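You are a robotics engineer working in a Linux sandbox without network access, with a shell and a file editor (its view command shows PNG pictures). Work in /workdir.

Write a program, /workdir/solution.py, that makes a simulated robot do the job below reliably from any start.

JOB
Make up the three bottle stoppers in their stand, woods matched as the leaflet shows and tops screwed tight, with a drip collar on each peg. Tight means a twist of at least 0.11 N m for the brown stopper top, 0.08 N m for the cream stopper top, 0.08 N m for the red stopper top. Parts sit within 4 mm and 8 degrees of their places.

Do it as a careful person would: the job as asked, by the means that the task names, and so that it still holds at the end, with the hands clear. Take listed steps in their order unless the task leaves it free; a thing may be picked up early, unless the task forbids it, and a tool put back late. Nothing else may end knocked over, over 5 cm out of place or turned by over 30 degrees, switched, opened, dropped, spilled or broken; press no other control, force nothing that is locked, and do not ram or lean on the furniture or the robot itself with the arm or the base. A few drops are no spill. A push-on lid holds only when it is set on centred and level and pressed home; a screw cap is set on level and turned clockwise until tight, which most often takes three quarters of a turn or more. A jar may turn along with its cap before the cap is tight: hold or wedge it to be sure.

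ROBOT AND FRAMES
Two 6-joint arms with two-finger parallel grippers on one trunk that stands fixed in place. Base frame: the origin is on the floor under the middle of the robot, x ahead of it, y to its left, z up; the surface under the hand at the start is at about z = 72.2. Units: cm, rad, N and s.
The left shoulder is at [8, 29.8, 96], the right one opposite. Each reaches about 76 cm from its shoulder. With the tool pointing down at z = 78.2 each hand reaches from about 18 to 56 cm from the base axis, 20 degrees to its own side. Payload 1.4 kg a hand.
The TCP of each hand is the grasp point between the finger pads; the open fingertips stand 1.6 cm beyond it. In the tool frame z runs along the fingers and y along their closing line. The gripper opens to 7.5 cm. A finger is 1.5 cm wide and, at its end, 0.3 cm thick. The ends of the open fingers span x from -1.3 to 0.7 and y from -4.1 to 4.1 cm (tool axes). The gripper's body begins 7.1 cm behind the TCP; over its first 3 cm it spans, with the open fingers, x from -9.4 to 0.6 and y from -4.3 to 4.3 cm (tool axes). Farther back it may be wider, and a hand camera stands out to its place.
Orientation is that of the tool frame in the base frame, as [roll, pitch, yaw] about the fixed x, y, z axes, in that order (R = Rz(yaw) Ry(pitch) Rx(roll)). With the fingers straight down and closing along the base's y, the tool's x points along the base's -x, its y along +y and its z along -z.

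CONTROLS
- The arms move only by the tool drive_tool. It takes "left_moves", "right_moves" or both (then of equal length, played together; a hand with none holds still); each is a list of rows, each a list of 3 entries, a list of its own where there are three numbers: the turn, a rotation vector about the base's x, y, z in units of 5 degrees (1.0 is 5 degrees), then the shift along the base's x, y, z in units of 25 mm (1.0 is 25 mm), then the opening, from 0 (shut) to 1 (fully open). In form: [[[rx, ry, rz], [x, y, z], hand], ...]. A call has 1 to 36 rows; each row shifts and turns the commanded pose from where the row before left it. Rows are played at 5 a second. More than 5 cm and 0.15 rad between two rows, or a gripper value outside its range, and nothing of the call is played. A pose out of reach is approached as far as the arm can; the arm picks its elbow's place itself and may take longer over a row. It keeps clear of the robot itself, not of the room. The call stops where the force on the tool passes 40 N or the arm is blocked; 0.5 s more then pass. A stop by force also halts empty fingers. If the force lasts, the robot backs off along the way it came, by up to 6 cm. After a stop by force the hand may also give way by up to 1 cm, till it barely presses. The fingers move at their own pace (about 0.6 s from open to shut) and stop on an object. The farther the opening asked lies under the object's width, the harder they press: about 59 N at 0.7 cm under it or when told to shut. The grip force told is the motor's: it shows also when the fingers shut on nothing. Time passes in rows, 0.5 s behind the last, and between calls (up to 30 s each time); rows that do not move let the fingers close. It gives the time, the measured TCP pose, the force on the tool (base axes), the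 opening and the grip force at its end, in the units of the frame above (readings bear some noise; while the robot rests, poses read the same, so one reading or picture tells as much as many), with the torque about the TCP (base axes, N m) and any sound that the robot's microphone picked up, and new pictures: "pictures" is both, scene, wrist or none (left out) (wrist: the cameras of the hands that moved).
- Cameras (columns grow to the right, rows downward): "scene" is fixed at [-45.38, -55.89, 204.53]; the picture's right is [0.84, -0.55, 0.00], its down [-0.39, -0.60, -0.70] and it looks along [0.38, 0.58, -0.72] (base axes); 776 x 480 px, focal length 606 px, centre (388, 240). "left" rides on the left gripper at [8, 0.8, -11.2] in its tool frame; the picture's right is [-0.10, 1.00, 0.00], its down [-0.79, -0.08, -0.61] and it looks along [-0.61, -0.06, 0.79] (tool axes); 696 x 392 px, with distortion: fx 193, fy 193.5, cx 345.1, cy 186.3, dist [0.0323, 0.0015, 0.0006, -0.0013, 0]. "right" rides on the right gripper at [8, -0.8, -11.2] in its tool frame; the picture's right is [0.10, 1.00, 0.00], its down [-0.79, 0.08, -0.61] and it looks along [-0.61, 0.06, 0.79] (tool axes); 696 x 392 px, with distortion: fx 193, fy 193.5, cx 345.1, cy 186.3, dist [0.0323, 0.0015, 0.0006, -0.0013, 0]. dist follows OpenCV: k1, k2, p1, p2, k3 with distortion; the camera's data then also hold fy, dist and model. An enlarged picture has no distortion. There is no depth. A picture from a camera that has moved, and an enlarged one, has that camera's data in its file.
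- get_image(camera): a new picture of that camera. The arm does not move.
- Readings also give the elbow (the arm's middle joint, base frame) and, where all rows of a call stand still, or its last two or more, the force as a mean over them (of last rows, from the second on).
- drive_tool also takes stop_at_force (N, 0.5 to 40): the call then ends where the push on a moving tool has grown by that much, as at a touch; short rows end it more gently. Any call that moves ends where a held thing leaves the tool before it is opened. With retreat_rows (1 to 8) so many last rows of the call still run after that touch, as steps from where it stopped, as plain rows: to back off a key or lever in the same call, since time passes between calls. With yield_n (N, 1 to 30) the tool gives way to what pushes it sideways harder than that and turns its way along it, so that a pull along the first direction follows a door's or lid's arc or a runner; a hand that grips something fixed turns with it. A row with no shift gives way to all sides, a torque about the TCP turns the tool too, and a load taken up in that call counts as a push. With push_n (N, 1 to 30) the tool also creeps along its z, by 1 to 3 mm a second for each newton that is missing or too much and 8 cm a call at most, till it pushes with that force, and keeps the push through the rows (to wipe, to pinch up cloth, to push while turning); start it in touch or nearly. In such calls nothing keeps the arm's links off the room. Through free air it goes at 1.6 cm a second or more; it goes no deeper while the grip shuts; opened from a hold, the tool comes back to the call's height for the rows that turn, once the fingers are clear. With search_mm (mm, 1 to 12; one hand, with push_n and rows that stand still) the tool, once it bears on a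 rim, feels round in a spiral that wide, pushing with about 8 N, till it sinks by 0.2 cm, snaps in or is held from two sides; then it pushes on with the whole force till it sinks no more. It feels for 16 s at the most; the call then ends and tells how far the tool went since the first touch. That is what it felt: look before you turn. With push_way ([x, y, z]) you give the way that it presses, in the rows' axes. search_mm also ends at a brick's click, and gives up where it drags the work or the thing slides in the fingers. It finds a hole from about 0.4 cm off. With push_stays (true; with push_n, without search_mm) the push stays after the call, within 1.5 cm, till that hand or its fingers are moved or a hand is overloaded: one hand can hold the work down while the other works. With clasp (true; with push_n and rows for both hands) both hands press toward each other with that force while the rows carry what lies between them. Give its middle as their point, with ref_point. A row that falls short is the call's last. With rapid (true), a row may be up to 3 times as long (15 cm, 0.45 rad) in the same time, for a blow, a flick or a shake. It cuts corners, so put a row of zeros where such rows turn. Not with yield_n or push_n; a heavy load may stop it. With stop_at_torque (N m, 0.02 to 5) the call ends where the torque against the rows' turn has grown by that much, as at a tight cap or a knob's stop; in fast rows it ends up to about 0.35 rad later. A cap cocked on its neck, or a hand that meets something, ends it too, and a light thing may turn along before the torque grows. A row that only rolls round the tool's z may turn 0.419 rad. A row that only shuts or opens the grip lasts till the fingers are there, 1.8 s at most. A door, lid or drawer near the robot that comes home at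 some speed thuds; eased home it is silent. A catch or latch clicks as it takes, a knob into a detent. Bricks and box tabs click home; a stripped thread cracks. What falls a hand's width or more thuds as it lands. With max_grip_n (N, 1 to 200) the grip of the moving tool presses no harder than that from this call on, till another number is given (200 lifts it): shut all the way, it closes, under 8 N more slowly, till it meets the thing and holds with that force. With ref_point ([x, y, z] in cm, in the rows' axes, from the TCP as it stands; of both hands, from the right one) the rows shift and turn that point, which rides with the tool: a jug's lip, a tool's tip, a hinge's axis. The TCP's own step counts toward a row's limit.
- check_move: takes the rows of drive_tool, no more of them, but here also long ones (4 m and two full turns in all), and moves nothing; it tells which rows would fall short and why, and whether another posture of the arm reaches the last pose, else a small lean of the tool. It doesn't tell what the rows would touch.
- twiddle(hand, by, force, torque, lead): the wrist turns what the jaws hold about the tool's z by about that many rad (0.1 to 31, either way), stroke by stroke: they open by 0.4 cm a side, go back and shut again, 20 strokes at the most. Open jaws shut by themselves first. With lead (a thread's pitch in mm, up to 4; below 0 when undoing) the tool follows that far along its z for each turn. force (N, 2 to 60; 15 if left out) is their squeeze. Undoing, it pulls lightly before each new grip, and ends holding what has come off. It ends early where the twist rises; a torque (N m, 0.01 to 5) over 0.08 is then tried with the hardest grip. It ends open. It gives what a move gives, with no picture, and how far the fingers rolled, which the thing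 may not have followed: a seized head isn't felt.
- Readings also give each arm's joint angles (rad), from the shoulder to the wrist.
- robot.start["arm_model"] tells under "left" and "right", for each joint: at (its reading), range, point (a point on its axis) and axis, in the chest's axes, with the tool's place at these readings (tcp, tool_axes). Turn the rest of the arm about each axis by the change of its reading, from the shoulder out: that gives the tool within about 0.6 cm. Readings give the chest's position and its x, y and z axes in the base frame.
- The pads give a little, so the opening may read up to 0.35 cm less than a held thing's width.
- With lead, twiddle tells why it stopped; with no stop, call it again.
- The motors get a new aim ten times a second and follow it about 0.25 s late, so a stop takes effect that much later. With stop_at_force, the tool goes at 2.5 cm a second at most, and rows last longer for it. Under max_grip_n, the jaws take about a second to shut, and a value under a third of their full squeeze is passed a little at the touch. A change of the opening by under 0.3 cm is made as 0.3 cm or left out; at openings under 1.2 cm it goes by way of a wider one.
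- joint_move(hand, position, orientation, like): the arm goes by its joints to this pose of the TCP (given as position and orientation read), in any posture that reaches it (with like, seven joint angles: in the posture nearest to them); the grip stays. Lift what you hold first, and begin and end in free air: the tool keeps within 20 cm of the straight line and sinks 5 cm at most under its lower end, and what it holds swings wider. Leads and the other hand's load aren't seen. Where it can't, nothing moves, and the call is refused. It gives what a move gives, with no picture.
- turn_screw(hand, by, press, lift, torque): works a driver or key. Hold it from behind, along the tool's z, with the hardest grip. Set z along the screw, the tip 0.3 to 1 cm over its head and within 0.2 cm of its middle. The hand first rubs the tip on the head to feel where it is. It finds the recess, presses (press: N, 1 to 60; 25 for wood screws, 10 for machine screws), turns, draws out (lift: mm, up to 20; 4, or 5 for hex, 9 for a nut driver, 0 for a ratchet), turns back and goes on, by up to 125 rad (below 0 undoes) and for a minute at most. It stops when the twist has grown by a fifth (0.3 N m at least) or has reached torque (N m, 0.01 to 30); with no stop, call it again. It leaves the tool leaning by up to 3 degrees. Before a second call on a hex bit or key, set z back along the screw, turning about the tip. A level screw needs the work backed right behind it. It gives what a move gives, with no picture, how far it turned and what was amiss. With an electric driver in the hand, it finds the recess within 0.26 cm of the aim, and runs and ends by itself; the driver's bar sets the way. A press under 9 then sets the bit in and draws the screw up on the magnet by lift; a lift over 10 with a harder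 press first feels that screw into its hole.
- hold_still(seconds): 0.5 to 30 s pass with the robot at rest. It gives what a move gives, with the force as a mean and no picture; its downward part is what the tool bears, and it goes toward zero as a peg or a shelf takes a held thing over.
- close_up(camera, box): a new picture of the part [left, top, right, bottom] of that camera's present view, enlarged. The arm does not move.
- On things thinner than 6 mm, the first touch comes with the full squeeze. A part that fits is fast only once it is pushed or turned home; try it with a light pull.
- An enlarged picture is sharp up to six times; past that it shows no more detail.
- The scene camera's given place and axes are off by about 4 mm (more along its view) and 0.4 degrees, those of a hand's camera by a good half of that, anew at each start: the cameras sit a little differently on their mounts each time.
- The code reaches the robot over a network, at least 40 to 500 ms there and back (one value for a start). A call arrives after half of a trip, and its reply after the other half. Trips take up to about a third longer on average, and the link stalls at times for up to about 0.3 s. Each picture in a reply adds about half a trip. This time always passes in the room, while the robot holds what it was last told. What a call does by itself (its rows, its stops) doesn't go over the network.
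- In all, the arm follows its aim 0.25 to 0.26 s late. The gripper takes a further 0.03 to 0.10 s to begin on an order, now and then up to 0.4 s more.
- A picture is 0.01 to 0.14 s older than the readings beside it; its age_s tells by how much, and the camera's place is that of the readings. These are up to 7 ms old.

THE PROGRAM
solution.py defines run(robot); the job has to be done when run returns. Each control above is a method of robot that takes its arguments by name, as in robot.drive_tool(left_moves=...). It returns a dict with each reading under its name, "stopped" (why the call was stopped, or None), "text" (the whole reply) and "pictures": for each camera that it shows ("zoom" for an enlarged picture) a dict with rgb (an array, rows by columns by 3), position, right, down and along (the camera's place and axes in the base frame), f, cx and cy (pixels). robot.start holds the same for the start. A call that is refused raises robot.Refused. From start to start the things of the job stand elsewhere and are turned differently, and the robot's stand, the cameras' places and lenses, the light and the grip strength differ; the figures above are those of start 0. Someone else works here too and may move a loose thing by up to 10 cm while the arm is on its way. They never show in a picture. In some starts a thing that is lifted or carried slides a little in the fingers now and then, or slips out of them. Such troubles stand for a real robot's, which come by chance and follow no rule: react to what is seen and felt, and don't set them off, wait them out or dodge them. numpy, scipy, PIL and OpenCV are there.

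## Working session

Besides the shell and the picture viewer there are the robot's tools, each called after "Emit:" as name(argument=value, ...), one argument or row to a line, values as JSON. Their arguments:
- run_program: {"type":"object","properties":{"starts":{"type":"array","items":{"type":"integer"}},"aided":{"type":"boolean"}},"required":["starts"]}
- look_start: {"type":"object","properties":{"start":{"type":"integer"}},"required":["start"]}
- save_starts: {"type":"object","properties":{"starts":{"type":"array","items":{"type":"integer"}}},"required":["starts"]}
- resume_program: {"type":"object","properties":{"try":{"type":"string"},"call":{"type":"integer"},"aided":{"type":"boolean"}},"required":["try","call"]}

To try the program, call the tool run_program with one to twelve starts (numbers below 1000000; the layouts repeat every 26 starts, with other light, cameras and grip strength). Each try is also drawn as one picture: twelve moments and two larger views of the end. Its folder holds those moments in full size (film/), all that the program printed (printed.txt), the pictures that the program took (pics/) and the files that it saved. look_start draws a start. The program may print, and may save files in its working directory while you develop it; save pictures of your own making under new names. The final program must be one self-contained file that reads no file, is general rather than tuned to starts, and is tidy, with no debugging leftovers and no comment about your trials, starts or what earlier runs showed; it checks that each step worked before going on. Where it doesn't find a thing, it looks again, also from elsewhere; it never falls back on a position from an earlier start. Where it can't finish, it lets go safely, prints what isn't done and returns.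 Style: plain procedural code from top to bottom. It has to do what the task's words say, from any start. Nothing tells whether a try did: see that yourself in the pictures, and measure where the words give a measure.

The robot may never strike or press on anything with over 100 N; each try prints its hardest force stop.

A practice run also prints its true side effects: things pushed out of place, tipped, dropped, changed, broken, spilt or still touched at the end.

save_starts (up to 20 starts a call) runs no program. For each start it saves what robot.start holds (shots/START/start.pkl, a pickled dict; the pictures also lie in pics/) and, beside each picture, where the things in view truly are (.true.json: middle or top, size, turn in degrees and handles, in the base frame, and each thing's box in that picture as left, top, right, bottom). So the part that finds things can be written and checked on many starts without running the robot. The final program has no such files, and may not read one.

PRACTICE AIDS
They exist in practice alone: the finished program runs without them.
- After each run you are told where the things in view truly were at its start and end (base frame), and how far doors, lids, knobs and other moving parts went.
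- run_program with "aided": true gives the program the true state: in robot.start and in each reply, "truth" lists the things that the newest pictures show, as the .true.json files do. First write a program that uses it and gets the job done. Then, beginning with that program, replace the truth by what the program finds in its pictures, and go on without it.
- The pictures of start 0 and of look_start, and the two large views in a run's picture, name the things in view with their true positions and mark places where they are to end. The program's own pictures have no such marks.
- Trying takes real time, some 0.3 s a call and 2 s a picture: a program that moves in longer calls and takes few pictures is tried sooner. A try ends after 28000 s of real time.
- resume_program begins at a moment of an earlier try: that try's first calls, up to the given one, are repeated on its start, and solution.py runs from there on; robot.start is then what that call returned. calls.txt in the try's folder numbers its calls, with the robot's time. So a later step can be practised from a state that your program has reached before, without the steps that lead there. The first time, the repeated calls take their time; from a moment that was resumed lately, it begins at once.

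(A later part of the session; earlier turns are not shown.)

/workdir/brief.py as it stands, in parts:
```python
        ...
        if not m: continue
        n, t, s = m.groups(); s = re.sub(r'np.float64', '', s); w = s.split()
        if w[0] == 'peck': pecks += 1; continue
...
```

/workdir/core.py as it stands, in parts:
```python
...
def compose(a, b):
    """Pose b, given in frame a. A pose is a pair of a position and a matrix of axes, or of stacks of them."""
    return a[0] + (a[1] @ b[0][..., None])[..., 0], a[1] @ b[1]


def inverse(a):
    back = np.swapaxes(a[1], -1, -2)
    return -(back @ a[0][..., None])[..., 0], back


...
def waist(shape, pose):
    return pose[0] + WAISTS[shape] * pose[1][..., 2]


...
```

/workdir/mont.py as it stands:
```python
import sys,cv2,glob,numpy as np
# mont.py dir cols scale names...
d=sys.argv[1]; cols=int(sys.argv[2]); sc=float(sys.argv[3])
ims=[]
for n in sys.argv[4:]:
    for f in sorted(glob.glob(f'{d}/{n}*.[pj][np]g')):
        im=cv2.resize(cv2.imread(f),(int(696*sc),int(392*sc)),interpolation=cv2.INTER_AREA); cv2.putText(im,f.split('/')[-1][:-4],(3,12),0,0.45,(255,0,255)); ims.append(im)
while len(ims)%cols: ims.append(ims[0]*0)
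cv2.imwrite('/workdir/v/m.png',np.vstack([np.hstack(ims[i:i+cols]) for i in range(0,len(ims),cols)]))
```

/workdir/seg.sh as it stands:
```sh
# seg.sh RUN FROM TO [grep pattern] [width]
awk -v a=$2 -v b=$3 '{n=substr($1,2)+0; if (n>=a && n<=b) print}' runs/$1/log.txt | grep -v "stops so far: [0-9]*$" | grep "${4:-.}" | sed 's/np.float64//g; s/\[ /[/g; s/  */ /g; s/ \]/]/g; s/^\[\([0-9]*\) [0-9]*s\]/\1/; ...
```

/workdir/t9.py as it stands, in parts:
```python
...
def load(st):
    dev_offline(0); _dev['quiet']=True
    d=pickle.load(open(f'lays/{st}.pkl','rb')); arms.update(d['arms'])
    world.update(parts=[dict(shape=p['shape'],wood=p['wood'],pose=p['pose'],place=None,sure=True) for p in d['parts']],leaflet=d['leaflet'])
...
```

Emit:
run_program(
  starts=[11,12,13,15,18,19,21,22,23,24],
  aided=true,
)

```text
start 11: the program ran to its end; ended at 832 s after 693 calls; force stops 0; side effects: none; picture: runs/035_start11/film.png
truly, at the start (base frame, cm): steel stopper cone middle [33.2, 37.7, 77.3], turned 63.0 degrees; cream spacer ring middle [47.4, 42.0, 74.2], turned -144.0 degrees; steel stopper cone middle [61.1, 32.5, 77.3], turned 172.0 degrees; red spacer ring middle [59.4, 39.5, 74.2], turned -176.0 degrees; steel stopper cone middle [39.6, 41.0, 77.3], turned -41.0 degrees; brown spacer ring middle [48.9, 34.5, 74.2], turned 48.0 degrees; wide drip collar middle [37.0, -28.2, 74.4], turned 165.0 degrees; wide drip collar middle [35.6, -20.8, 74.4], turned 12.0 degrees; brown stopper top middle [58.8, -14.6, 75.1], turned 103.0 degrees; cream stopper top middle [40.8, -1.8, 75.1], turned 108.0 degrees; red stopper top middle [33.5, 7.0, 75.2], turned 146.0 degrees; stopper parts board middle [47.5, 4.0, 74.8], turned -90.0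 degrees; walnut stopper stand middle [53.5, 4.0, 76.7], turned -90.0 degrees
truly, at the end (base frame, cm): steel stopper cone middle [53.5, 9.7, 77.7], turned 35.0 degrees; cream spacer ring middle [53.5, 9.8, 79.8], turned -56.0 degrees; steel stopper cone middle [53.5, -1.9, 77.7], turned -101.0 degrees; red spacer ring middle [53.6, 3.9, 79.8], turned -23.0 degrees; steel stopper cone middle [53.5, 3.9, 77.7], turned -113.0 degrees; brown spacer ring middle [53.5, -1.8, 79.8], turned -30.0 degrees; wide drip collar middle [53.5, 14.8, 78.6], turned 125.0 degrees; wide drip collar middle [53.5, -6.9, 78.6], turned 23.0 degrees; brown stopper top middle [53.5, 9.7, 82.8], turned -148.0 degrees; cream stopper top middle [53.5, 3.9, 83.0], turned -175.0 degrees; red stopper top middle [53.5, -1.9, 82.4], turned 145.0 degrees
All three stoppers are made up, and both collars are on their pegs.

start 12: the program ran to its end; ended at 1005 s after 792 calls; force stops 0; side effects: none; picture: runs/035_start12/film.png
truly, at the start (base frame, cm): steel stopper cone middle [46.6, 44.8, 77.3], turned -10.0 degrees; cream spacer ring middle [44.9, 35.0, 74.2], turned 80.0 degrees; steel stopper cone middle [56.4, 40.3, 77.3], turned 30.0 degrees; red spacer ring middle [54.3, 45.5, 74.2], turned -132.0 degrees; steel stopper cone middle [59.0, 34.8, 77.3], turned -18.0 degrees; brown spacer ring middle [50.0, 38.5, 74.2], turned 159.0 degrees; wide drip collar middle [49.6, -31.8, 74.1], turned -100.0 degrees; wide drip collar middle [64.3, -4.6, 74.1], turned -40.0 degrees; brown stopper top middle [49.7, -19.9, 75.1], turned 136.0 degrees; cream stopper top middle [38.3, 9.2, 75.1], turned 71.0 degrees; red stopper top middle [58.4, -28.9, 75.2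], turned 104.0 degrees; stopper parts board middle [47.5, 9.0, 74.8], turned -90.0 degrees; walnut stopper stand middle [53.5, 9.0, 76.7], turned -90.0 degrees
truly, at the end (base frame, cm): steel stopper cone middle [53.5, 8.9, 77.7], turned -11.0 degrees; steel stopper cone middle [53.5, 3.2, 77.7], turned -34.0 degrees; red spacer ring middle [53.4, 8.9, 79.8], turned 38.0 degrees; brown spacer ring middle [53.5, 3.2, 79.8], turned -40.0 degrees; wide drip collar middle [53.5, 19.8, 78.6], turned -114.0 degrees; wide drip collar middle [53.5, -1.9, 78.6], turned -32.0 degrees; brown stopper top middle [53.5, 14.8, 82.8], turned -42.0 degrees; cream stopper top middle [53.5, 8.9, 83.0], turned -65.0 degrees; red stopper top middle [53.5, 3.2, 82.4], turned 102.0 degrees
Taking hold of the cone again: the left arm was stopped: stopped in row 8 (right hand): the held thing left the tool; the commanded pose is now the measured one.
Trying again: the loose brown stopper has left the hand.
The loose brown stopper slipped out of the fingers.
Trying again: the cream top is not where it was.
All three stoppers are made up, and both collars are on their pegs.

start 13: the program ran to its end; ended at 1002 s after 750 calls; force stops 0; side effects: none; picture: runs/035_start13/film.png
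truly, at the start (base frame, cm): steel stopper cone middle [41.6, 23.4, 77.3], turned -37.0 degrees; cream spacer ring middle [46.5, 39.2, 74.2], turned -34.0 degrees; steel stopper cone middle [63.3, 39.4, 77.3], turned 112.0 degrees; red spacer ring middle [45.3, 31.9, 74.2], turned -161.0 degrees; steel stopper cone middle [62.4, 30.9, 77.3], turned 127.0 degrees; brown spacer ring middle [36.3, 28.6, 74.2], turned 106.0 degrees; wide drip collar middle [41.9, -1.7, 74.4], turned -120.0 degrees; wide drip collar middle [57.0, -30.9, 74.4], turned -156.0 degrees; brown stopper top middle [37.5, -31.9, 75.1], turned -164.0 degrees; cream stopper top middle [37.8, -23.3, 75.1], turned 76.0 degrees; red stopper top middle [42.0, -15.1, 75.2], turned -74.0 degrees
truly, at the end (base frame, cm): steel stopper cone middle [53.3, 9.9, 77.7], turned 11.0 degrees; cream spacer ring middle [53.4, 9.8, 79.8], turned 177.0 degrees; steel stopper cone middle [53.4, 4.1, 77.7], turned -169.0 degrees; red spacer ring middle [53.4, 4.1, 79.8], turned 133.0 degrees; steel stopper cone middle [53.4, -1.8, 77.7], turned 87.0 degrees; brown spacer ring middle [53.4, -1.7, 79.8], turned -49.0 degrees; wide drip collar middle [53.4, -6.8, 78.6], turned -81.0 degrees; wide drip collar middle [53.4, 14.9, 78.6], turned 164.0 degrees; brown stopper top middle [53.3, 9.9, 82.8], turned 173.0 degrees; cream stopper top middle [53.4, 4.1, 83.0], turned -148.0 degrees; red stopper top middle [53.4, -1.8, 82.4], turned -73.0 degrees
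All three stoppers are made up, and both collars are on their pegs.

start 15: the program ran to its end; ended at 862 s after 707 calls; force stops 0; side effects: none; picture: runs/035_start15/film.png
truly, at the start (base frame, cm): steel stopper cone middle [34.0, 34.5, 77.3], turned 107.0 degrees; cream spacer ring middle [42.5, 32.9, 74.2], turned -116.0 degrees; steel stopper cone middle [64.1, 33.7, 76.1], turned 15.0 degrees; red spacer ring middle [35.7, 29.6, 74.2], turned -2.0 degrees; steel stopper cone middle [60.8, 24.0, 77.3], turned 34.0 degrees; brown spacer ring middle [38.8, 42.2, 74.2], turned -170.0 degrees; wide drip collar middle [31.6, -19.3, 74.4], turned -70.0 degrees; wide drip collar middle [60.9, -28.3, 74.4], turned -173.0 degrees; brown stopper top middle [37.6, -7.9, 75.1], turned 173.0 degrees; cream stopper top middle [55.3, -21.9, 75.1], turned 173.0 degrees; red stopper top middle [44.7, 10.8, 75.2], turned -109.0 degrees; stopper parts board middle [47.5, 4.0, 74.8], turned -90.0 degrees; walnut stopper stand middle [53.5, 4.0, 76.7], turned -90.0 degrees
truly, at the end (base frame, cm): steel stopper cone middle [53.6, 4.0, 77.7], turned 58.0 degrees; cream spacer ring middle [53.6, 9.8, 79.8], turned -149.0 degrees; red spacer ring middle [53.7, 4.0, 79.8], turned -143.0 degrees; steel stopper cone middle [53.5, -1.8, 77.7], turned 111.0 degrees; brown spacer ring middle [53.5, -1.7, 79.8], turned -70.0 degrees; wide drip collar middle [53.5, -6.9, 78.6], turned -49.0 degrees; wide drip collar middle [53.5, 14.9, 78.6], turned 130.0 degrees; brown stopper top middle [53.6, 9.8, 82.8], turned 161.0 degrees; cream stopper top middle [53.6, 4.0, 83.0], turned 136.0 degrees; red stopper top middle [53.5, -1.8, 82.4], turned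 -69.0 degrees
All three stoppers are made up, and both collars are on their pegs.

start 18: the program ran to its end; ended at 906 s after 712 calls; force stops 0; side effects: none; picture: runs/035_start18/film.png
truly, at the start (base frame, cm): steel stopper cone middle [58.0, 30.3, 77.3], turned 140.0 degrees; cream spacer ring middle [29.6, 38.7, 74.2], turned 16.0 degrees; steel stopper cone middle [49.7, 21.0, 75.5], turned -129.0 degrees; red spacer ring middle [47.2, 38.1, 74.2], turned -166.0 degrees; steel stopper cone middle [57.6, 38.7, 74.6], turned 27.0 degrees; brown spacer ring middle [49.4, 32.6, 74.2], turned -9.0 degrees; wide drip collar middle [56.8, -4.5, 74.4], turned -5.0 degrees; wide drip collar middle [37.5, -32.8, 74.4], turned 21.0 degrees; brown stopper top middle [53.1, -16.6, 75.1], turned -117.0 degrees; cream stopper top middle [30.0, 4.1, 75.1], turned -119.0 degrees; red stopper top middle [36.3, -0.5, 75.2], turned -30.0 degrees; stopper parts board middle [42.5, 4.0, 74.8], turned -90.0 degrees; walnut stopper stand middle [48.5, 3.9, 76.7], turned -90.0 degrees
truly, at the end (base frame, cm): steel stopper cone middle [48.4, -1.9, 77.7], turned 106.0 degrees; cream spacer ring middle [48.5, 9.7, 79.8], turned 91.0 degrees; steel stopper cone middle [48.5, 9.7, 77.7], turned -6.0 degrees; red spacer ring middle [48.6, 3.9, 79.8], turned -159.0 degrees; steel stopper cone middle [48.5, 3.9, 77.7], turned -179.0 degrees; brown spacer ring middle [48.5, -1.9, 79.8], turned -162.0 degrees; wide drip collar middle [48.4, -7.0, 78.6], turned 75.0 degrees; wide drip collar middle [48.5, 14.7, 78.6], turned 141.0 degrees; brown stopper top middle [48.5, 9.7, 82.8], turned -165.0 degrees; cream stopper top middle [48.5, 3.9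, 83.0], turned -145.0 degrees; red stopper top middle [48.4, -1.9, 82.4], turned 3.0 degrees
All three stoppers are made up, and both collars are on their pegs.

start 19: the program ran to its end; ended at 907 s after 691 calls; force stops 0; side effects: none; picture: runs/035_start19/film.png
truly, at the start (base frame, cm): steel stopper cone middle [34.0, 37.0, 77.3], turned 159.0 degrees; cream spacer ring middle [47.4, 35.8, 74.2], turned 1.0 degrees; steel stopper cone middle [35.9, 21.6, 77.3], turned 59.0 degrees; red spacer ring middle [54.7, 36.2, 74.2], turned 89.0 degrees; steel stopper cone middle [56.7, 25.6, 77.3], turned -59.0 degrees; brown spacer ring middle [65.3, 22.9, 73.7], turned -81.0 degrees; wide drip collar middle [40.3, -40.2, 74.4], turned -46.0 degrees; wide drip collar middle [64.4, -23.2, 74.1], turned 155.0 degrees; brown stopper top middle [53.2, -26.5, 75.1], turned 99.0 degrees; cream stopper top middle [60.9, -16.4, 75.1], turned 100.0 degrees; red stopper top middle [44.2, -29.3, 75.2], turned -57.0 degrees
truly, at the end (base frame, cm): steel stopper cone middle [53.4, -6.8, 77.7], turned 43.0 degrees; cream spacer ring middle [53.4, 4.8, 79.8], turned -8.0 degrees; steel stopper cone middle [53.4, -1.0, 77.7], turned 96.0 degrees; red spacer ring middle [53.4, -1.0, 79.8], turned 174.0 degrees; steel stopper cone middle [53.4, 4.8, 77.7], turned -56.0 degrees; brown spacer ring middle [53.4, -6.8, 79.8], turned 10.0 degrees; wide drip collar middle [53.3, 9.9, 78.6], turned -59.0 degrees; wide drip collar middle [53.4, -11.9, 78.6], turned -164.0 degrees; brown stopper top middle [53.4, 4.8, 82.8], turned -178.0 degrees; cream stopper top middle [53.4, -1.0, 83.0], turned -126.0 degrees; red stopper top middle [53.4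, -6.8, 82.4], turned -114.0 degrees
All three stoppers are made up, and both collars are on their pegs.

start 21: the program ran to its end; ended at 1035 s after 663 calls; force stops 0; side effects: none; picture: runs/035_start21/film.png
truly, at the start (base frame, cm): steel stopper cone middle [36.2, 21.6, 77.3], turned -142.0 degrees; cream spacer ring middle [29.4, 8.8, 74.2], turned 53.0 degrees; steel stopper cone middle [30.2, 18.8, 77.3], turned -169.0 degrees; red spacer ring middle [57.7, 19.2, 74.2], turned -107.0 degrees; steel stopper cone middle [49.0, 15.0, 77.3], turned 57.0 degrees; brown spacer ring middle [45.9, 22.7, 74.2], turned -102.0 degrees; wide drip collar middle [32.5, -50.5, 74.4], turned -145.0 degrees; wide drip collar middle [27.1, -34.5, 74.4], turned -86.0 degrees; brown stopper top middle [32.1, -19.5, 75.1], turned -11.0 degrees; cream stopper top middle [33.8, -37.7, 75.1], turned -151.0 degrees; red stopper top middle [55.9, -37.3, 75.2], turned 43.0 degrees; walnut stopper stand middle [48.5, -11.0, 76.7], turned -90.0 degrees; stopper parts board middle [42.5, -11.0, 74.8], turned -90.0 degrees
truly, at the end (base frame, cm): steel stopper cone middle [48.5, -11.0, 77.7], turned -149.0 degrees; cream spacer ring middle [48.6, -5.2, 79.8], turned -162.0 degrees; steel stopper cone middle [48.5, -5.2, 77.7], turned -79.0 degrees; red spacer ring middle [48.6, -11.1, 79.8], turned 50.0 degrees; steel stopper cone middle [48.5, -16.8, 77.7], turned 122.0 degrees; brown spacer ring middle [48.5, -16.8, 79.8], turned 148.0 degrees; wide drip collar middle [48.5, -0.2, 78.6], turned -174.0 degrees; wide drip collar middle [48.5, -21.9, 78.6], turned -86.0 degrees; brown stopper top middle [48.5, -5.2, 82.8], turned -126.0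 degrees; cream stopper top middle [48.5, -11.0, 83.0], turned 136.0 degrees; red stopper top middle [48.5, -16.8, 82.4], turned 96.0 degrees
All three stoppers are made up, and both collars are on their pegs.

start 22: the program ran to its end; ended at 993 s after 728 calls; force stops 0; side effects: none; picture: runs/035_start22/film.png
truly, at the start (base frame, cm): steel stopper cone middle [32.3, 28.9, 77.3], turned 25.0 degrees; cream spacer ring middle [47.3, 39.0, 74.2], turned 23.0 degrees; steel stopper cone middle [48.1, 29.9, 77.3], turned -177.0 degrees; red spacer ring middle [36.2, 38.3, 74.2], turned -90.0 degrees; steel stopper cone middle [48.1, 23.1, 77.3], turned -95.0 degrees; brown spacer ring middle [39.5, 31.8, 74.2], turned -123.0 degrees; wide drip collar middle [38.7, -32.9, 74.4], turned -148.0 degrees; wide drip collar middle [41.9, 3.3, 74.4], turned -125.0 degrees; brown stopper top middle [45.6, -19.2, 75.1], turned 54.0 degrees; cream stopper top middle [34.1, -2.8, 75.1], turned -38.0 degrees; red stopper top middle [72.3, -20.8, 73.9], turned -96.0 degrees; stopper parts board middle [47.5, 4.0, 74.8], turned -90.0 degrees; walnut stopper stand middle [53.5, 4.0, 76.7], turned -90.0 degrees
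truly, at the end (base frame, cm): steel stopper cone middle [53.3, -1.8, 77.7], turned -23.0 degrees; cream spacer ring middle [53.3, 9.8, 79.8], turned -118.0 degrees; steel stopper cone middle [53.3, 4.0, 77.7], turned -98.0 degrees; red spacer ring middle [53.3, 4.0, 79.8], turned 6.0 degrees; steel stopper cone middle [53.3, 9.8, 77.7], turned 179.0 degrees; brown spacer ring middle [53.4, -1.8, 79.8], turned 79.0 degrees; wide drip collar middle [53.1, 14.9, 78.6], turned 152.0 degrees; wide drip collar middle [53.3, -6.9, 78.6], turned -65.0 degrees; brown stopper top middle [53.3, 9.8, 82.8], turned -65.0 degrees; cream stopper top middle [53.3, 4.0, 83.0], turned -133.0 degrees; red stopper top middle [53.3, -1.8, 82.4], turned 46.0 degrees
Trying again: the right arm was stopped: stopped in row 4 (right hand): the held thing left the tool; the commanded pose is now the measured one.
The red top slipped out of the fingers.
All three stoppers are made up, and both collars are on their pegs.

start 23: the program ran to its end; ended at 902 s after 751 calls; force stops 0; side effects: none; picture: runs/035_start23/film.png
truly, at the start (base frame, cm): steel stopper cone middle [62.6, 27.8, 77.3], turned 176.0 degrees; cream spacer ring middle [42.7, 42.6, 74.2], turned -67.0 degrees; steel stopper cone middle [32.7, 31.6, 77.3], turned 102.0 degrees; red spacer ring middle [47.6, 32.5, 74.2], turned 75.0 degrees; steel stopper cone middle [55.1, 32.0, 77.3], turned 26.0 degrees; brown spacer ring middle [39.2, 31.7, 74.2], turned -45.0 degrees; wide drip collar middle [32.0, 5.3, 74.4], turned 90.0 degrees; wide drip collar middle [63.2, -25.2, 74.4], turned -160.0 degrees; brown stopper top middle [41.6, 4.8, 75.1], turned 118.0 degrees; cream stopper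 top middle [51.6, -35.0, 75.1], turned -133.0 degrees; red stopper top middle [43.1, -37.9, 74.2], turned -178.0 degrees
truly, at the end (base frame, cm): steel stopper cone middle [53.6, 9.8, 77.7], turned 174.0 degrees; cream spacer ring middle [53.6, 9.9, 79.8], turned 6.0 degrees; steel stopper cone middle [53.6, -1.7, 77.7], turned 34.0 degrees; red spacer ring middle [53.7, 4.0, 79.8], turned 36.0 degrees; steel stopper cone middle [53.6, 4.0, 77.7], turned -11.0 degrees; brown spacer ring middle [53.7, -1.7, 79.8], turned 5.0 degrees; wide drip collar middle [53.6, -6.9, 78.6], turned 20.0 degrees; wide drip collar middle [53.6, 15.0, 78.6], turned -96.0 degrees; brown stopper top middle [53.6, 9.8, 82.8], turned -167.0 degrees; cream stopper top middle [53.6, 4.0, 83.0], turned 161.0 degrees; red stopper top middle [53.6, -1.7, 82.4], turned -108.0 degrees
Trying again: the red top is not where it was.
All three stoppers are made up, and both collars are on their pegs.

start 24: the program ran to its end; ended at 1012 s after 688 calls; force stops 0; side effects: none; picture: runs/035_start24/film.png
truly, at the start (base frame, cm): steel stopper cone middle [43.5, 37.9, 77.3], turned 75.0 degrees; cream spacer ring middle [50.8, 27.6, 74.2], turned 18.0 degrees; steel stopper cone middle [40.7, 25.5, 77.3], turned -47.0 degrees; red spacer ring middle [29.1, 34.6, 74.2], turned -93.0 degrees; steel stopper cone middle [61.6, 28.1, 73.4], turned 98.0 degrees; brown spacer ring middle [34.4, 34.8, 74.2], turned -149.0 degrees; wide drip collar middle [59.2, -24.7, 74.2], turned 107.0 degrees; wide drip collar middle [30.7, -31.7, 74.4], turned 105.0 degrees; brown stopper top middle [35.6, -49.5, 73.9], turned 106.0 degrees; cream stopper top middle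 [51.8, -34.5, 75.1], turned -147.0 degrees; red stopper top middle [38.9, -32.2, 75.2], turned 87.0 degrees
truly, at the end (base frame, cm): steel stopper cone middle [48.6, -6.7, 77.7], turned -80.0 degrees; cream spacer ring middle [48.7, 4.8, 79.8], turned 91.0 degrees; steel stopper cone middle [48.6, -0.9, 77.7], turned 49.0 degrees; red spacer ring middle [48.6, -0.9, 79.8], turned -130.0 degrees; steel stopper cone middle [48.6, 4.8, 77.7], turned -141.0 degrees; brown spacer ring middle [48.6, -6.6, 79.8], turned 28.0 degrees; wide drip collar middle [48.6, 9.9, 78.6], turned 88.0 degrees; wide drip collar middle [48.6, -11.7, 78.6], turned -56.0 degrees; brown stopper top middle [48.6, 4.8, 82.8], turned 103.0 degrees; cream stopper top middle [48.6, -0.9, 83.0], turned -135.0 degrees; red stopper top middle [48.6, -6.7, 82.4], turned 129.0 degrees
All three stoppers are made up, and both collars are on their pegs.
```

```bash
cd /workdir; python brief.py 035 | sed 's/ L p1//g; s/ R p1//g; s/commanded pose is.*\]/]/' | cut -c1-700; for d in runs/035*; do echo $d $(grep rss $d/log.txt | tail -1) drift $(grep -c drift $d/log.txt) flange $(grep -c 'FLANGE' $d/log.txt) force $(grep -c '  force' $d/log.txt) STAND $(grep -c STAND $d/log.txt) miss $(ls $d/m0* 2>/dev/null | wc -l); done
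```

```text
== runs/035_start11 692 827s | 85:r.stecon | 113:m.stecon | 140:l.stecon | 166:r.brorin | 192:m.redrin | 218:l.crerin | 244:l.brotop R(3.17) put L p2 s6:0.29 p1 | 376:m.cretop L(3.64) put s7:0.2 p1 | 502:r.redtop s7:0.3 p1 | 612:r.redcol | 638:l.redcol
== runs/035_start12 791 1000s | 93:r.stecon | 121:m.stecon | 148:l.stecon | 178:r.brorin | 206:m.redrin | 233:l.crerin | 260:l.brotop R(2.88) p1 [!!310 MEET left arm in row 8 (right hand): held thing left tool; commanded pose i] <312 drive_tool {'max_grip_n': 59}  heard: thud, thud> [!!313 loose brown stopper has left hand] | 324:r.redtop s7:0.27 p1 | 435:m.cretop L(4.83) [!!439 cream top is not where it was] | 464:l.loobrosto L(3.44) put L s6:0.33 p1 | 567:m.cretop R(9.19) put s6:0.3 p1 | 689:l.redcol R(3.02) put | 736:r.redcol
== runs/035_start13 749 997s | 107:r.stecon | 134:m.stecon | 164:l.stecon | 191:r.brorin | 218:m.redrin L p4 | 272:l.crerin | 298:l.brotop s7:0.26 p1 | 405:m.cretop L(3.34) put s7:0.37 p1 | 531:r.redtop R p2 s7:0.33 p1 | 648:l.redcol R(3.24) put | 693:r.redcol
== runs/035_start15 706 856s | 84:r.stecon | 110:m.stecon | 137:l.stecon | 165:r.brorin | 191:m.redrin | 218:l.crerin L p2 | 252:l.brotop s7:0.41 p1 | 365:m.cretop R(3.64) R(3.64) put s6:0.3 p1 | 489:r.redtop s7:0.28 p1 | 597:l.redcol R(3.14) put L p2 | 650:r.redcol
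== runs/035_start18 711 901s | 97:r.stecon | 124:m.stecon L(3.16) p1 | 151:l.stecon L(3.33) p1 | 177:r.brorin L p3 | 223:m.redrin | 249:l.crerin | 275:l.brotop R(3.44) put s7:0.28 p1 | 401:m.cretop R(3.62) p1 s7:0.31 p1 | 509:r.redtop s7:0.29 p1 | 615:l.redcol R(3.02) put | 660:r.redcol R(3.94) p1
== runs/035_start19 690 900s | 76:r.stecon | 102:m.stecon | 129:l.stecon | 155:m.redrin | 182:l.crerin | 209:r.brorin L(7.21) put | 255:l.brotop s7:0.34 p1 | 362:m.cretop R(3.82) put s7:0.2 p1 | 488:r.redtop s6:0.26 p1 | 592:l.redcol R(3.24) put | 637:r.redcol
== runs/035_start21 662 1028s | 77:l.stecon | 104:r.stecon | 134:m.stecon | 160:l.crerin | 187:r.brorin | 215:m.redrin | 241:l.brotop R(3.27) put s7:0.32 p1 | 367:m.cretop R(3.64) R(3.64) put s6:0.19 p1 | 490:r.redtop s7:0.24 p1 | 596:l.redcol | 622:r.redcol
== runs/035_start22 727 988s | 84:r.stecon | 112:m.stecon | 142:l.stecon | 169:r.brorin | 195:m.redrin | 222:l.crerin | 251:l.brotop R(3.21) put s7:0.29 p1 | 378:m.cretop L(2.98) p1 s7:0.3 p1 | 487:r.redtop R(8.78) [!!496 right arm in row 4 (right hand): held thing left tool; ] | 507:r.redtop R(8.47) put s6:0.35 p1 | 629:l.redcol R(3.24) put | 675:r.redcol
== runs/035_start23 750 897s | 90:r.stecon | 117:m.stecon | 143:l.stecon | 169:r.brorin | 196:m.redrin L p2 | 232:l.crerin L p3 | 280:m.cretop R(3.2) put s7:0.3 p1 | 407:l.brotop s6:0.19 p1 | 510:r.redtop R(3.54) put [!!529 red top is not where it was] | 539:r.redtop s7:0.23 p1 | 646:l.redcol R(3.16) put | 692:r.redcol
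== runs/035_start24 687 1005s | 83:r.stecon | 110:m.stecon | 136:l.stecon L(3.57) put | 180:r.brorin | 209:m.redrin | 235:l.crerin L p4 | 289:l.brotop lift[0.44, 0.32, 0.21, 0.08] s7:0.4 p1 | 398:m.cretop R(2.06) p1 s7:0.31 p1 | 506:r.redtop s6:0.35 p1 | 608:l.redcol R(2.67) p1 | 635:r.redcol
runs/035_start11 [692 827s] rss 232 cpu 85 drift 0 flange 0 force 0 STAND 0 miss 0
runs/035_start12 [791 1000s] rss 241 cpu 114 drift 0 flange 0 force 1 STAND 0 miss 1
runs/035_start13 [749 997s] rss 260 cpu 96 drift 0 flange 0 force 0 STAND 0 miss 2
runs/035_start15 [706 856s] rss 232 cpu 85 drift 0 flange 0 force 0 STAND 0 miss 0
runs/035_start18 [711 901s] rss 253 cpu 108 drift 0 flange 0 force 0 STAND 2 miss 0
runs/035_start19 [690 900s] rss 225 cpu 91 drift 0 flange 0 force 0 STAND 0 miss 0
runs/035_start21 [662 1028s] rss 223 cpu 88 drift 0 flange 0 force 0 STAND 0 miss 0
runs/035_start22 [727 988s] rss 233 cpu 87 drift 0 flange 0 force 1 STAND 0 miss 0
runs/035_start23 [750 897s] rss 242 cpu 96 drift 0 flange 0 force 0 STAND 0 miss 0
runs/035_start24 [687 1005s] rss 229 cpu 84 drift 0 flange 0 force 0 STAND 0 miss 0
```

```bash
cd /workdir && sh seg.sh 035_start12 286 324 '' 190 | grep -v "sight"; sh seg.sh 035_start12 464 520 'PLAN\|hold\|PUT\|confirm\|twist\|seen\|gripped\|seating' 160; grep "STAND\|by board" runs/035_start18/log.txt | cut -c1-150; python mont.py runs/035_start12 3 0.55 z029 z030 z031
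```

```text
287 stroke 75 [-.21 .04 -.55]
291 LIFTED? [.46 .56 .22 .2] err [-.06 .01 .21] tilt 1.8/3
291 meeting [32. 1. 11. -4. 7.] .65 .72
293 MEET right h-58 l-62 c37 .45
295 hold loose brown stopper .55 190 slid [.1 -.08 .19] [.54 1.84 -.99] err [.33 -.25 -.08] tilt 111.7/110 ray [-.15 .9 -.42]
298 seen .49 208 [-.27 .48 .03 -.02 -.01 -.02] err [.03 .15 .03] tilt 11.4/110
301 seen .51 412 [-.11 .14 -.01 . -. .] err [-.07 .3 .02] tilt 11.4/110
310 force left [1.6 .1 -.7] q [.85 -.69 2.44 .22 1.68 -1.38] w 2.37
310 call drive_tool {} STOPPED stopped in row 8 (right hand): the held thing left the tool; the commanded pose is now the measured one
310 MEET TROUBLE the left arm was stopped: stopped in row 8 (right hand): the held thing left the tool; the commanded pose is now the measured one 2.37
312 call drive_tool {'max_grip_n': 59} heard: thud, thud
313 TROUBLE the loose brown stopper has left the hand
313 rss 241 cpu 57
324 cand brown loose brown stopper [-14.14 .23 1.46] 82.52 .09 True
324 found brown loose brown stopper [-14.14 .23 1.46] axis [-.9 .41 .13] merit .09
324 rss 241 cpu 60
324 option loose brown stopper left left 3.44
324 option cream top middle left 4.83
324 option red top right right .44
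324 STEP 2 right red top
324 PLAN red top right .44 h-5 l45 opening 4.89 stations 0
464 PLAN loose brown stopper left 3.44 h-24 l-20 opening 5.08 stations 288
467 confirm loose brown stopper [(.48)] 143 moved [-.08 -.05 -.08] err [.05 -.1 -.17] tilt 82.3/83
471 gripped 3.42 of 3.58 waist [-.11 .13 1.06]
474 hold loose brown stopper .48 190 slid [-.07 .13 .03] [.14 .63 -.69] err [.16 -.08 -.08] tilt 81.2/82 ray [.56 -.3 -.77]
474 seating inf h-180 l-102 detour 3.44
474 PUT DOWN loose brown stopper h75 l-20 [-9.95 12.92 1.65]
482 confirm loose brown stopper [(.55)] 161 moved [.27 -.16 -.27] err [-. .24 -.06] tilt 82.4/82
482 PLAN loose brown stopper left .44 h-105 l-35 opening 5.08 stations 0
485 confirm loose brown stopper [(.57)] 184 moved [. -.16 .02] err [-. .08 .] tilt 83.9/82
489 gripped 3.38 of 3.58 waist [-.04 .03 .99]
492 hold loose brown stopper .56 180 slid [-.03 . -.03] [.5 -.23 -.58] err [-.04 .07 -.04] tilt 83.5/82 ray [.09 .56 -.83]
492 seating .51 h-0 l49 detour 2.0
496 hold loose brown stopper .5 182 slid [-.15 -.02 .09] [-.18 .58 .22] err [-.04 .05 .04] tilt 10.3/99 ray [.05 -.91 -.42]
499 seen .49 216 [.2 -.3 -.24 .02 -.01 .02] err [.1 -.19 -.1] tilt 98.9/99
502 seen .52 418 [.03 -.09 -.04 . -. .] err [.01 -.28 -.13] tilt 98.7/99
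511 twist 0 .04 [.03 -.04] w 2.39 3.36 [.03 -.2 .19]
517 twist 1 .05 [.03 -.08] w 2.39 3.36 [.2 -.13 .19]
[163 194s]   by board 0.62 0.61
[163 194s] STAND [ 5.63 -0.4  -0.  ] 0.72 0.7 109 ['true [ 6.  -0.1] -90.0']
[189 221s]   by board 0.52 0.54
[189 221s] STAND [ 6.   -0.01  0.  ] 0.31 0.8 92 ['true [ 6.  -0.1] -90.0']
```

View /workdir/v/m.png

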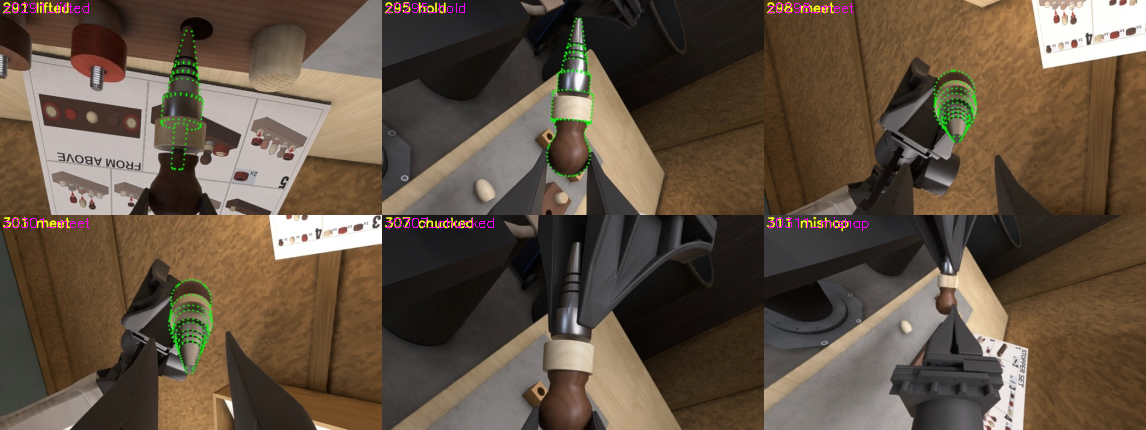

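```bash
cd /workdir && sh seg.sh 035_start12 260 296 'PLAN\|hold\|gripped\|seating\|peck\| at ' 130; cat > t20.py <<'EOF'
from core import *
import pickle, glob
rows = {}
for f in sorted(glob.glob('runs/03[35]_start*/k*_hold.pkl')):
    d = pickle.load(open(f, 'rb'))
    w = waist(d['shape'], compose(inverse(d['tool']), d['expected']))
    if d['shape'].startswith(('tight',)): rows.setdefault(d['shape'], []).append((f.split('/')[1], w, d['spread']))
for s, r in rows.items():
    seen = set(); print(s, end=': ')
    for run, w, sp in r[::-1]:
        if run not in seen: seen.add(run); print(f'{w[0]:.1f}/{w[2]:.1f}', end=' ')
    print()
EOF
python t20.py; grep -h -B8 "slipped\|left the tool" runs/03[35]*/log.txt | grep "gripped\|PLAN" | cut -c1-120
```

```text
260 PLAN brown top right 2.88 h-100 l-11 c28 opening 5.06 stations 0
268 gripped 3.38 of 3.56 waist [-.31 -.18 1.57]
271 hold brown top .65 52 slid [.08 .04 .23] [1.19 .29 -2.01] err [.2 .05 -.24] tilt 72.0/73 ray [.45 -.31 -.84]
271 seating .77 h72 l59 detour 2.47
274 hold brown top .61 52 slid [.01 -.02 -.1] [.21 1.74 -.42] err [-.08 -. .03] tilt 2.3/1 ray [.25 .96 -.15]
278 hold brown top .54 50 slid [. -. -.] [.13 -.34 -.22] err [.03 -.19 -.05] tilt .9/1 ray [.25 .96 -.1]
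281 peck 0 from [-.14 .06 .54]
282 at [.38 -.02 .11]
283 at [.45 .08 .16]
284 at [-.17 -.02 -.28]
285 at [-.3 .05 -.6]
295 hold loose brown stopper .55 190 slid [.1 -.08 .19] [.54 1.84 -.99] err [.33 -.25 -.08] tilt 111.7/110 ray [-.15 .9 -.42]
tight cream stopper: -0.1/1.1 -0.2/1.1 -0.2/1.2 -0.2/1.1 -0.1/1.2 -0.2/1.2 -0.4/1.3 0.1/1.0 -0.2/1.2 -0.5/1.3 -0.1/1.2 0.2/1.0 -0.1/1.2 -0.0/1.1 -0.3/1.3 -0.1/1.1 -0.2/1.3 
tight red stopper: 0.0/1.2 -0.1/1.0 0.0/1.6 -0.2/0.9 -0.2/1.2 0.0/1.2 0.0/1.0 -0.2/1.3 -0.4/1.7 0.1/1.4 -0.1/1.1 0.1/1.2 -0.1/1.3 -0.0/1.2 0.0/1.0 -0.1/1.2 -0.2/1.1 
tight brown stopper: -0.2/1.0 -0.2/1.1 -0.4/0.8 -0.5/1.2 -0.3/1.0 -0.1/1.0 -0.0/0.9 -0.1/1.2 -0.1/1.0 -0.2/0.8 -0.0/1.2 -0.2/1.0 -0.0/0.6 -0.1/1.1 -0.1/1.0 -0.3/1.0 0.0/0.9 
[82 111s] PLAN steel cone left 0.54 h-34 l35 opening 3.97 stations 0
[89 135s] gripped 2.38 of 2.47 waist [ 0.08 -0.12  1.1 ]
[290 388s] gripped 3.4 of 3.58 waist [-0.29 -0.07  1.3 ]
[487 654s] PLAN red top right 8.78 h6 l50 c20 opening 5.11 stations 350
[495 670s] gripped 3.35 of 3.61 waist [0.11 0.04 1.07]
```

```bash
cd /workdir && for f in runs/0[23]*/log.txt; do grep -B6 "call.*held thing left" $f | grep "gripped\|held thing\|MEET\|peck\|stroke\|hold " | tail -2 | sed 's/np.float64//g; s/  */ /g; s/the commanded.*//' | cut -c1-110 | tr '\n' ' ' | sed "s|^|$f |; s/$/\n/"; done | grep "held thing"; echo; grep -h -A1 "SLID" runs/03*/log.txt | grep hold | sed 's/np.float64//g; s/  */ /g' | cut -c1-110
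```

```text
runs/027_start13/log.txt [649 887s] call drive_tool {} STOPPED stopped in row 22 (right hand): the held thing left the tool;  
runs/028_start16/log.txt [260 368s] call drive_tool {'max_grip_n': 40} STOPPED stopped in row 1 (right hand): the held thing left the t 
runs/033_start10/log.txt [290 388s] gripped 3.4 of 3.58 waist [-0.29 -0.07 1.3 ] [291 390s] call drive_tool {} STOPPED stopped in row 4 (right hand): the held thing left the tool;  
runs/035_start12/log.txt [310 335s] call drive_tool {} STOPPED stopped in row 8 (right hand): the held thing left the tool;  
runs/035_start22/log.txt [495 670s] gripped 3.35 of 3.61 waist [0.11 0.04 1.07] [496 672s] call drive_tool {} STOPPED stopped in row 4 (right hand): the held thing left the tool;  

[667 860s] hold loose cream stopper 0.55 167 slid [ 0.03 -0.04 0.07] [ 0.74 2.03 -0.12] err [-0.04 -0.33 -0.04
[695 896s] hold loose cream stopper 0.57 167 slid [ 0.01 -0. 0.04] [-0. -0.23 -0. ] err [ 0.03 -0.38 0.03] til
[711 913s] hold loose cream stopper 0.61 167 slid [-0.03 -0.01 -0.01] [-0.07 0.04 0.01] err [ 0.05 -0.41 -0.03
[149 196s] hold steel cone 0.53 132 slid [ 0.07 0.09 -0.02] [2.69 1.3 5.8 ] err [-0.06 -0.03 0.11] tilt 77.0/7
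[256 305s] hold cream ring 0.55 62 slid [-0.16 -0.09 -0.17] [-0.24 -4.96 0.36] err [0.03 0.02 0.13] tilt 37.0/
[525 1083s] hold cream top 0.74 83 slid [ 0.28 -0.15 0.07] [ 3.46 -6.99 7.1 ] err [ 0.07 -0.05 0.09] tilt 91.0
[163 272s] hold steel cone 0.49 136 slid [-0.09 -0.1 0.01] [ 0.3 -0.04 -0.29] err [-0.14 0.15 0.22] tilt 1.4/1
[660 1006s] hold red top 0.71 64 slid [-0.02 0.03 0.02] [ 0.02 0.18 -0.02] err [ 0.05 0.26 -0.03] tilt 0.6/1 r
[664 1009s] hold red top 0.6 66 slid [ 0.06 -0.01 -0.05] [-0.15 -0.21 0.13] err [ 0.03 0.16 -0.01] tilt 0.7/0 
[760 1173s] hold cream top 0.76 81 slid [-0.18 -0.29 0.01] [-0.75 -0.2 0.3 ] err [40.6 7.03 0.17] tilt 99.7/10
[185 260s] hold steel cone 0.52 140 slid [-0.15 0.11 -0.29] [ 0.12 -4.19 -0.14] err [-0.05 0.1 0.11] tilt 77.9
[667 964s] hold red collar 0.58 110 slid [-0.07 0.08 -0.19] [-0.08 -6.34 0.14] err [ 0.08 -0.14 0.22] tilt 23.
[670 968s] hold red collar 0.54 110 slid [-0.04 -0.03 0. ] [ 0.04 -0.4 -0.04] err [-0.04 0.04 0.17] tilt 0.4/4
[674 971s] hold red collar 0.55 110 slid [-0.03 0. -0.01] [ 0.12 -0.02 -0.15] err [0. 0. 0.2] tilt 0.4/4 ray [
[321 392s] hold steel cone 0.54 140 slid [ 0.35 0.03 -0.71] [-0.12 -7.53 0.12] err [-0.08 0.05 0.01] tilt 6.9/
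[614 919s] hold red collar 0.58 110 slid [-0.01 0.02 -0.09] [-0.01 -1.12 0.02] err [0.02 0.15 0.18] tilt 0.7/1
[617 925s] hold red collar 0.66 110 slid [-0.01 0.01 -0.03] [ 0.02 -0.16 -0.03] err [0.03 0.01 0.07] tilt 0.2/
[621 928s] hold red collar 0.65 110 slid [-0.12 0.02 0.12] [-0.01 0.13 0.01] err [ 0.02 -0.32 0.04] tilt 0.6/1
[278 296s] hold brown top 0.54 50 slid [ 0. -0. -0.] [ 0.13 -0.34 -0.22] err [ 0.03 -0.19 -0.05] tilt 0.9/1 ra
[312 363s] hold brown top 0.56 71 slid [ 0.27 -0.01 -0.37] [ 2.21 6.79 -3.42] err [-0.27 -0.31 -0.07] tilt 8.0
[316 366s] hold brown top 0.64 50 slid [-0.31 0.04 0.22] [-1.83 -6.58 2.53] err [ 0.14 -0.25 -0.03] tilt 7.1/7
[403 466s] hold cream top 0.74 75 slid [-0.02 -0.05 -0.06] [ 0.09 0.72 -0.17] err [-0.12 -0.07 -0.01] tilt 0.9
[433 519s] hold loose cream stopper 0.52 194 slid [ 0.18 0.07 -0.11] [ 0.04 2.9 -0.07] err [ 0.05 -0.26 -0.01]
[286 330s] hold loose brown stopper 0.57 198 slid [ 0.16 -0.06 -0.05] [ 0.17 2.42 -0.03] err [-0.07 -0.23 0.07
[648 856s] hold red collar 0.69 110 slid [ 0.01 0.03 -0.04] [-0.22 -0.52 0.38] err [ 0.13 -0. 0.03] tilt 26.0/
[651 859s] hold red collar 0.68 110 slid [-0.03 0.05 -0.03] [-0.02 0.31 0.03] err [ 0.05 0.04 -0.04] tilt 0.5/
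[655 860s] hold red collar 0.68 110 slid [-0. 0.01 0.03] [-0. -0.28 0.01] err [ 0.09 0.12 -0.04] tilt 0.2/2 ra
[606 963s] hold red collar 0.66 110 slid [ 0.03 -0.01 -0.11] [-0.15 -1.31 0.19] err [ 0.2 -0. 0.06] tilt 2.4/1
[609 970s] hold red collar 0.7 110 slid [-0.14 0. 0.14] [-0. -0.09 0. ] err [-0.05 0.02 0.12] tilt 0.4/2 ray [
[613 973s] hold red collar 0.69 110 slid [ 0.15 0.08 -0.11] [-0.01 0.07 0.01] err [0.1 0.05 0.14] tilt 0.1/2 r
[521 620s] hold red top 0.72 65 slid [-0.16 -0.05 -0.17] [-0.13 -0.02 0.55] err [ 0.17 -0.1 -0.06] tilt 112.3/
[164 233s] hold steel cone 0.46 140 slid [ 0.07 -0.02 -0.3 ] [ 0.21 -4.66 -0.18] err [0.03 0.07 0.03] tilt 77.
[408 576s] hold cream top 0.79 75 slid [-0.08 0.04 0.15] [-0.2 -0.76 0.41] err [ 0.12 -0.15 0.1 ] tilt 89.6/90
```

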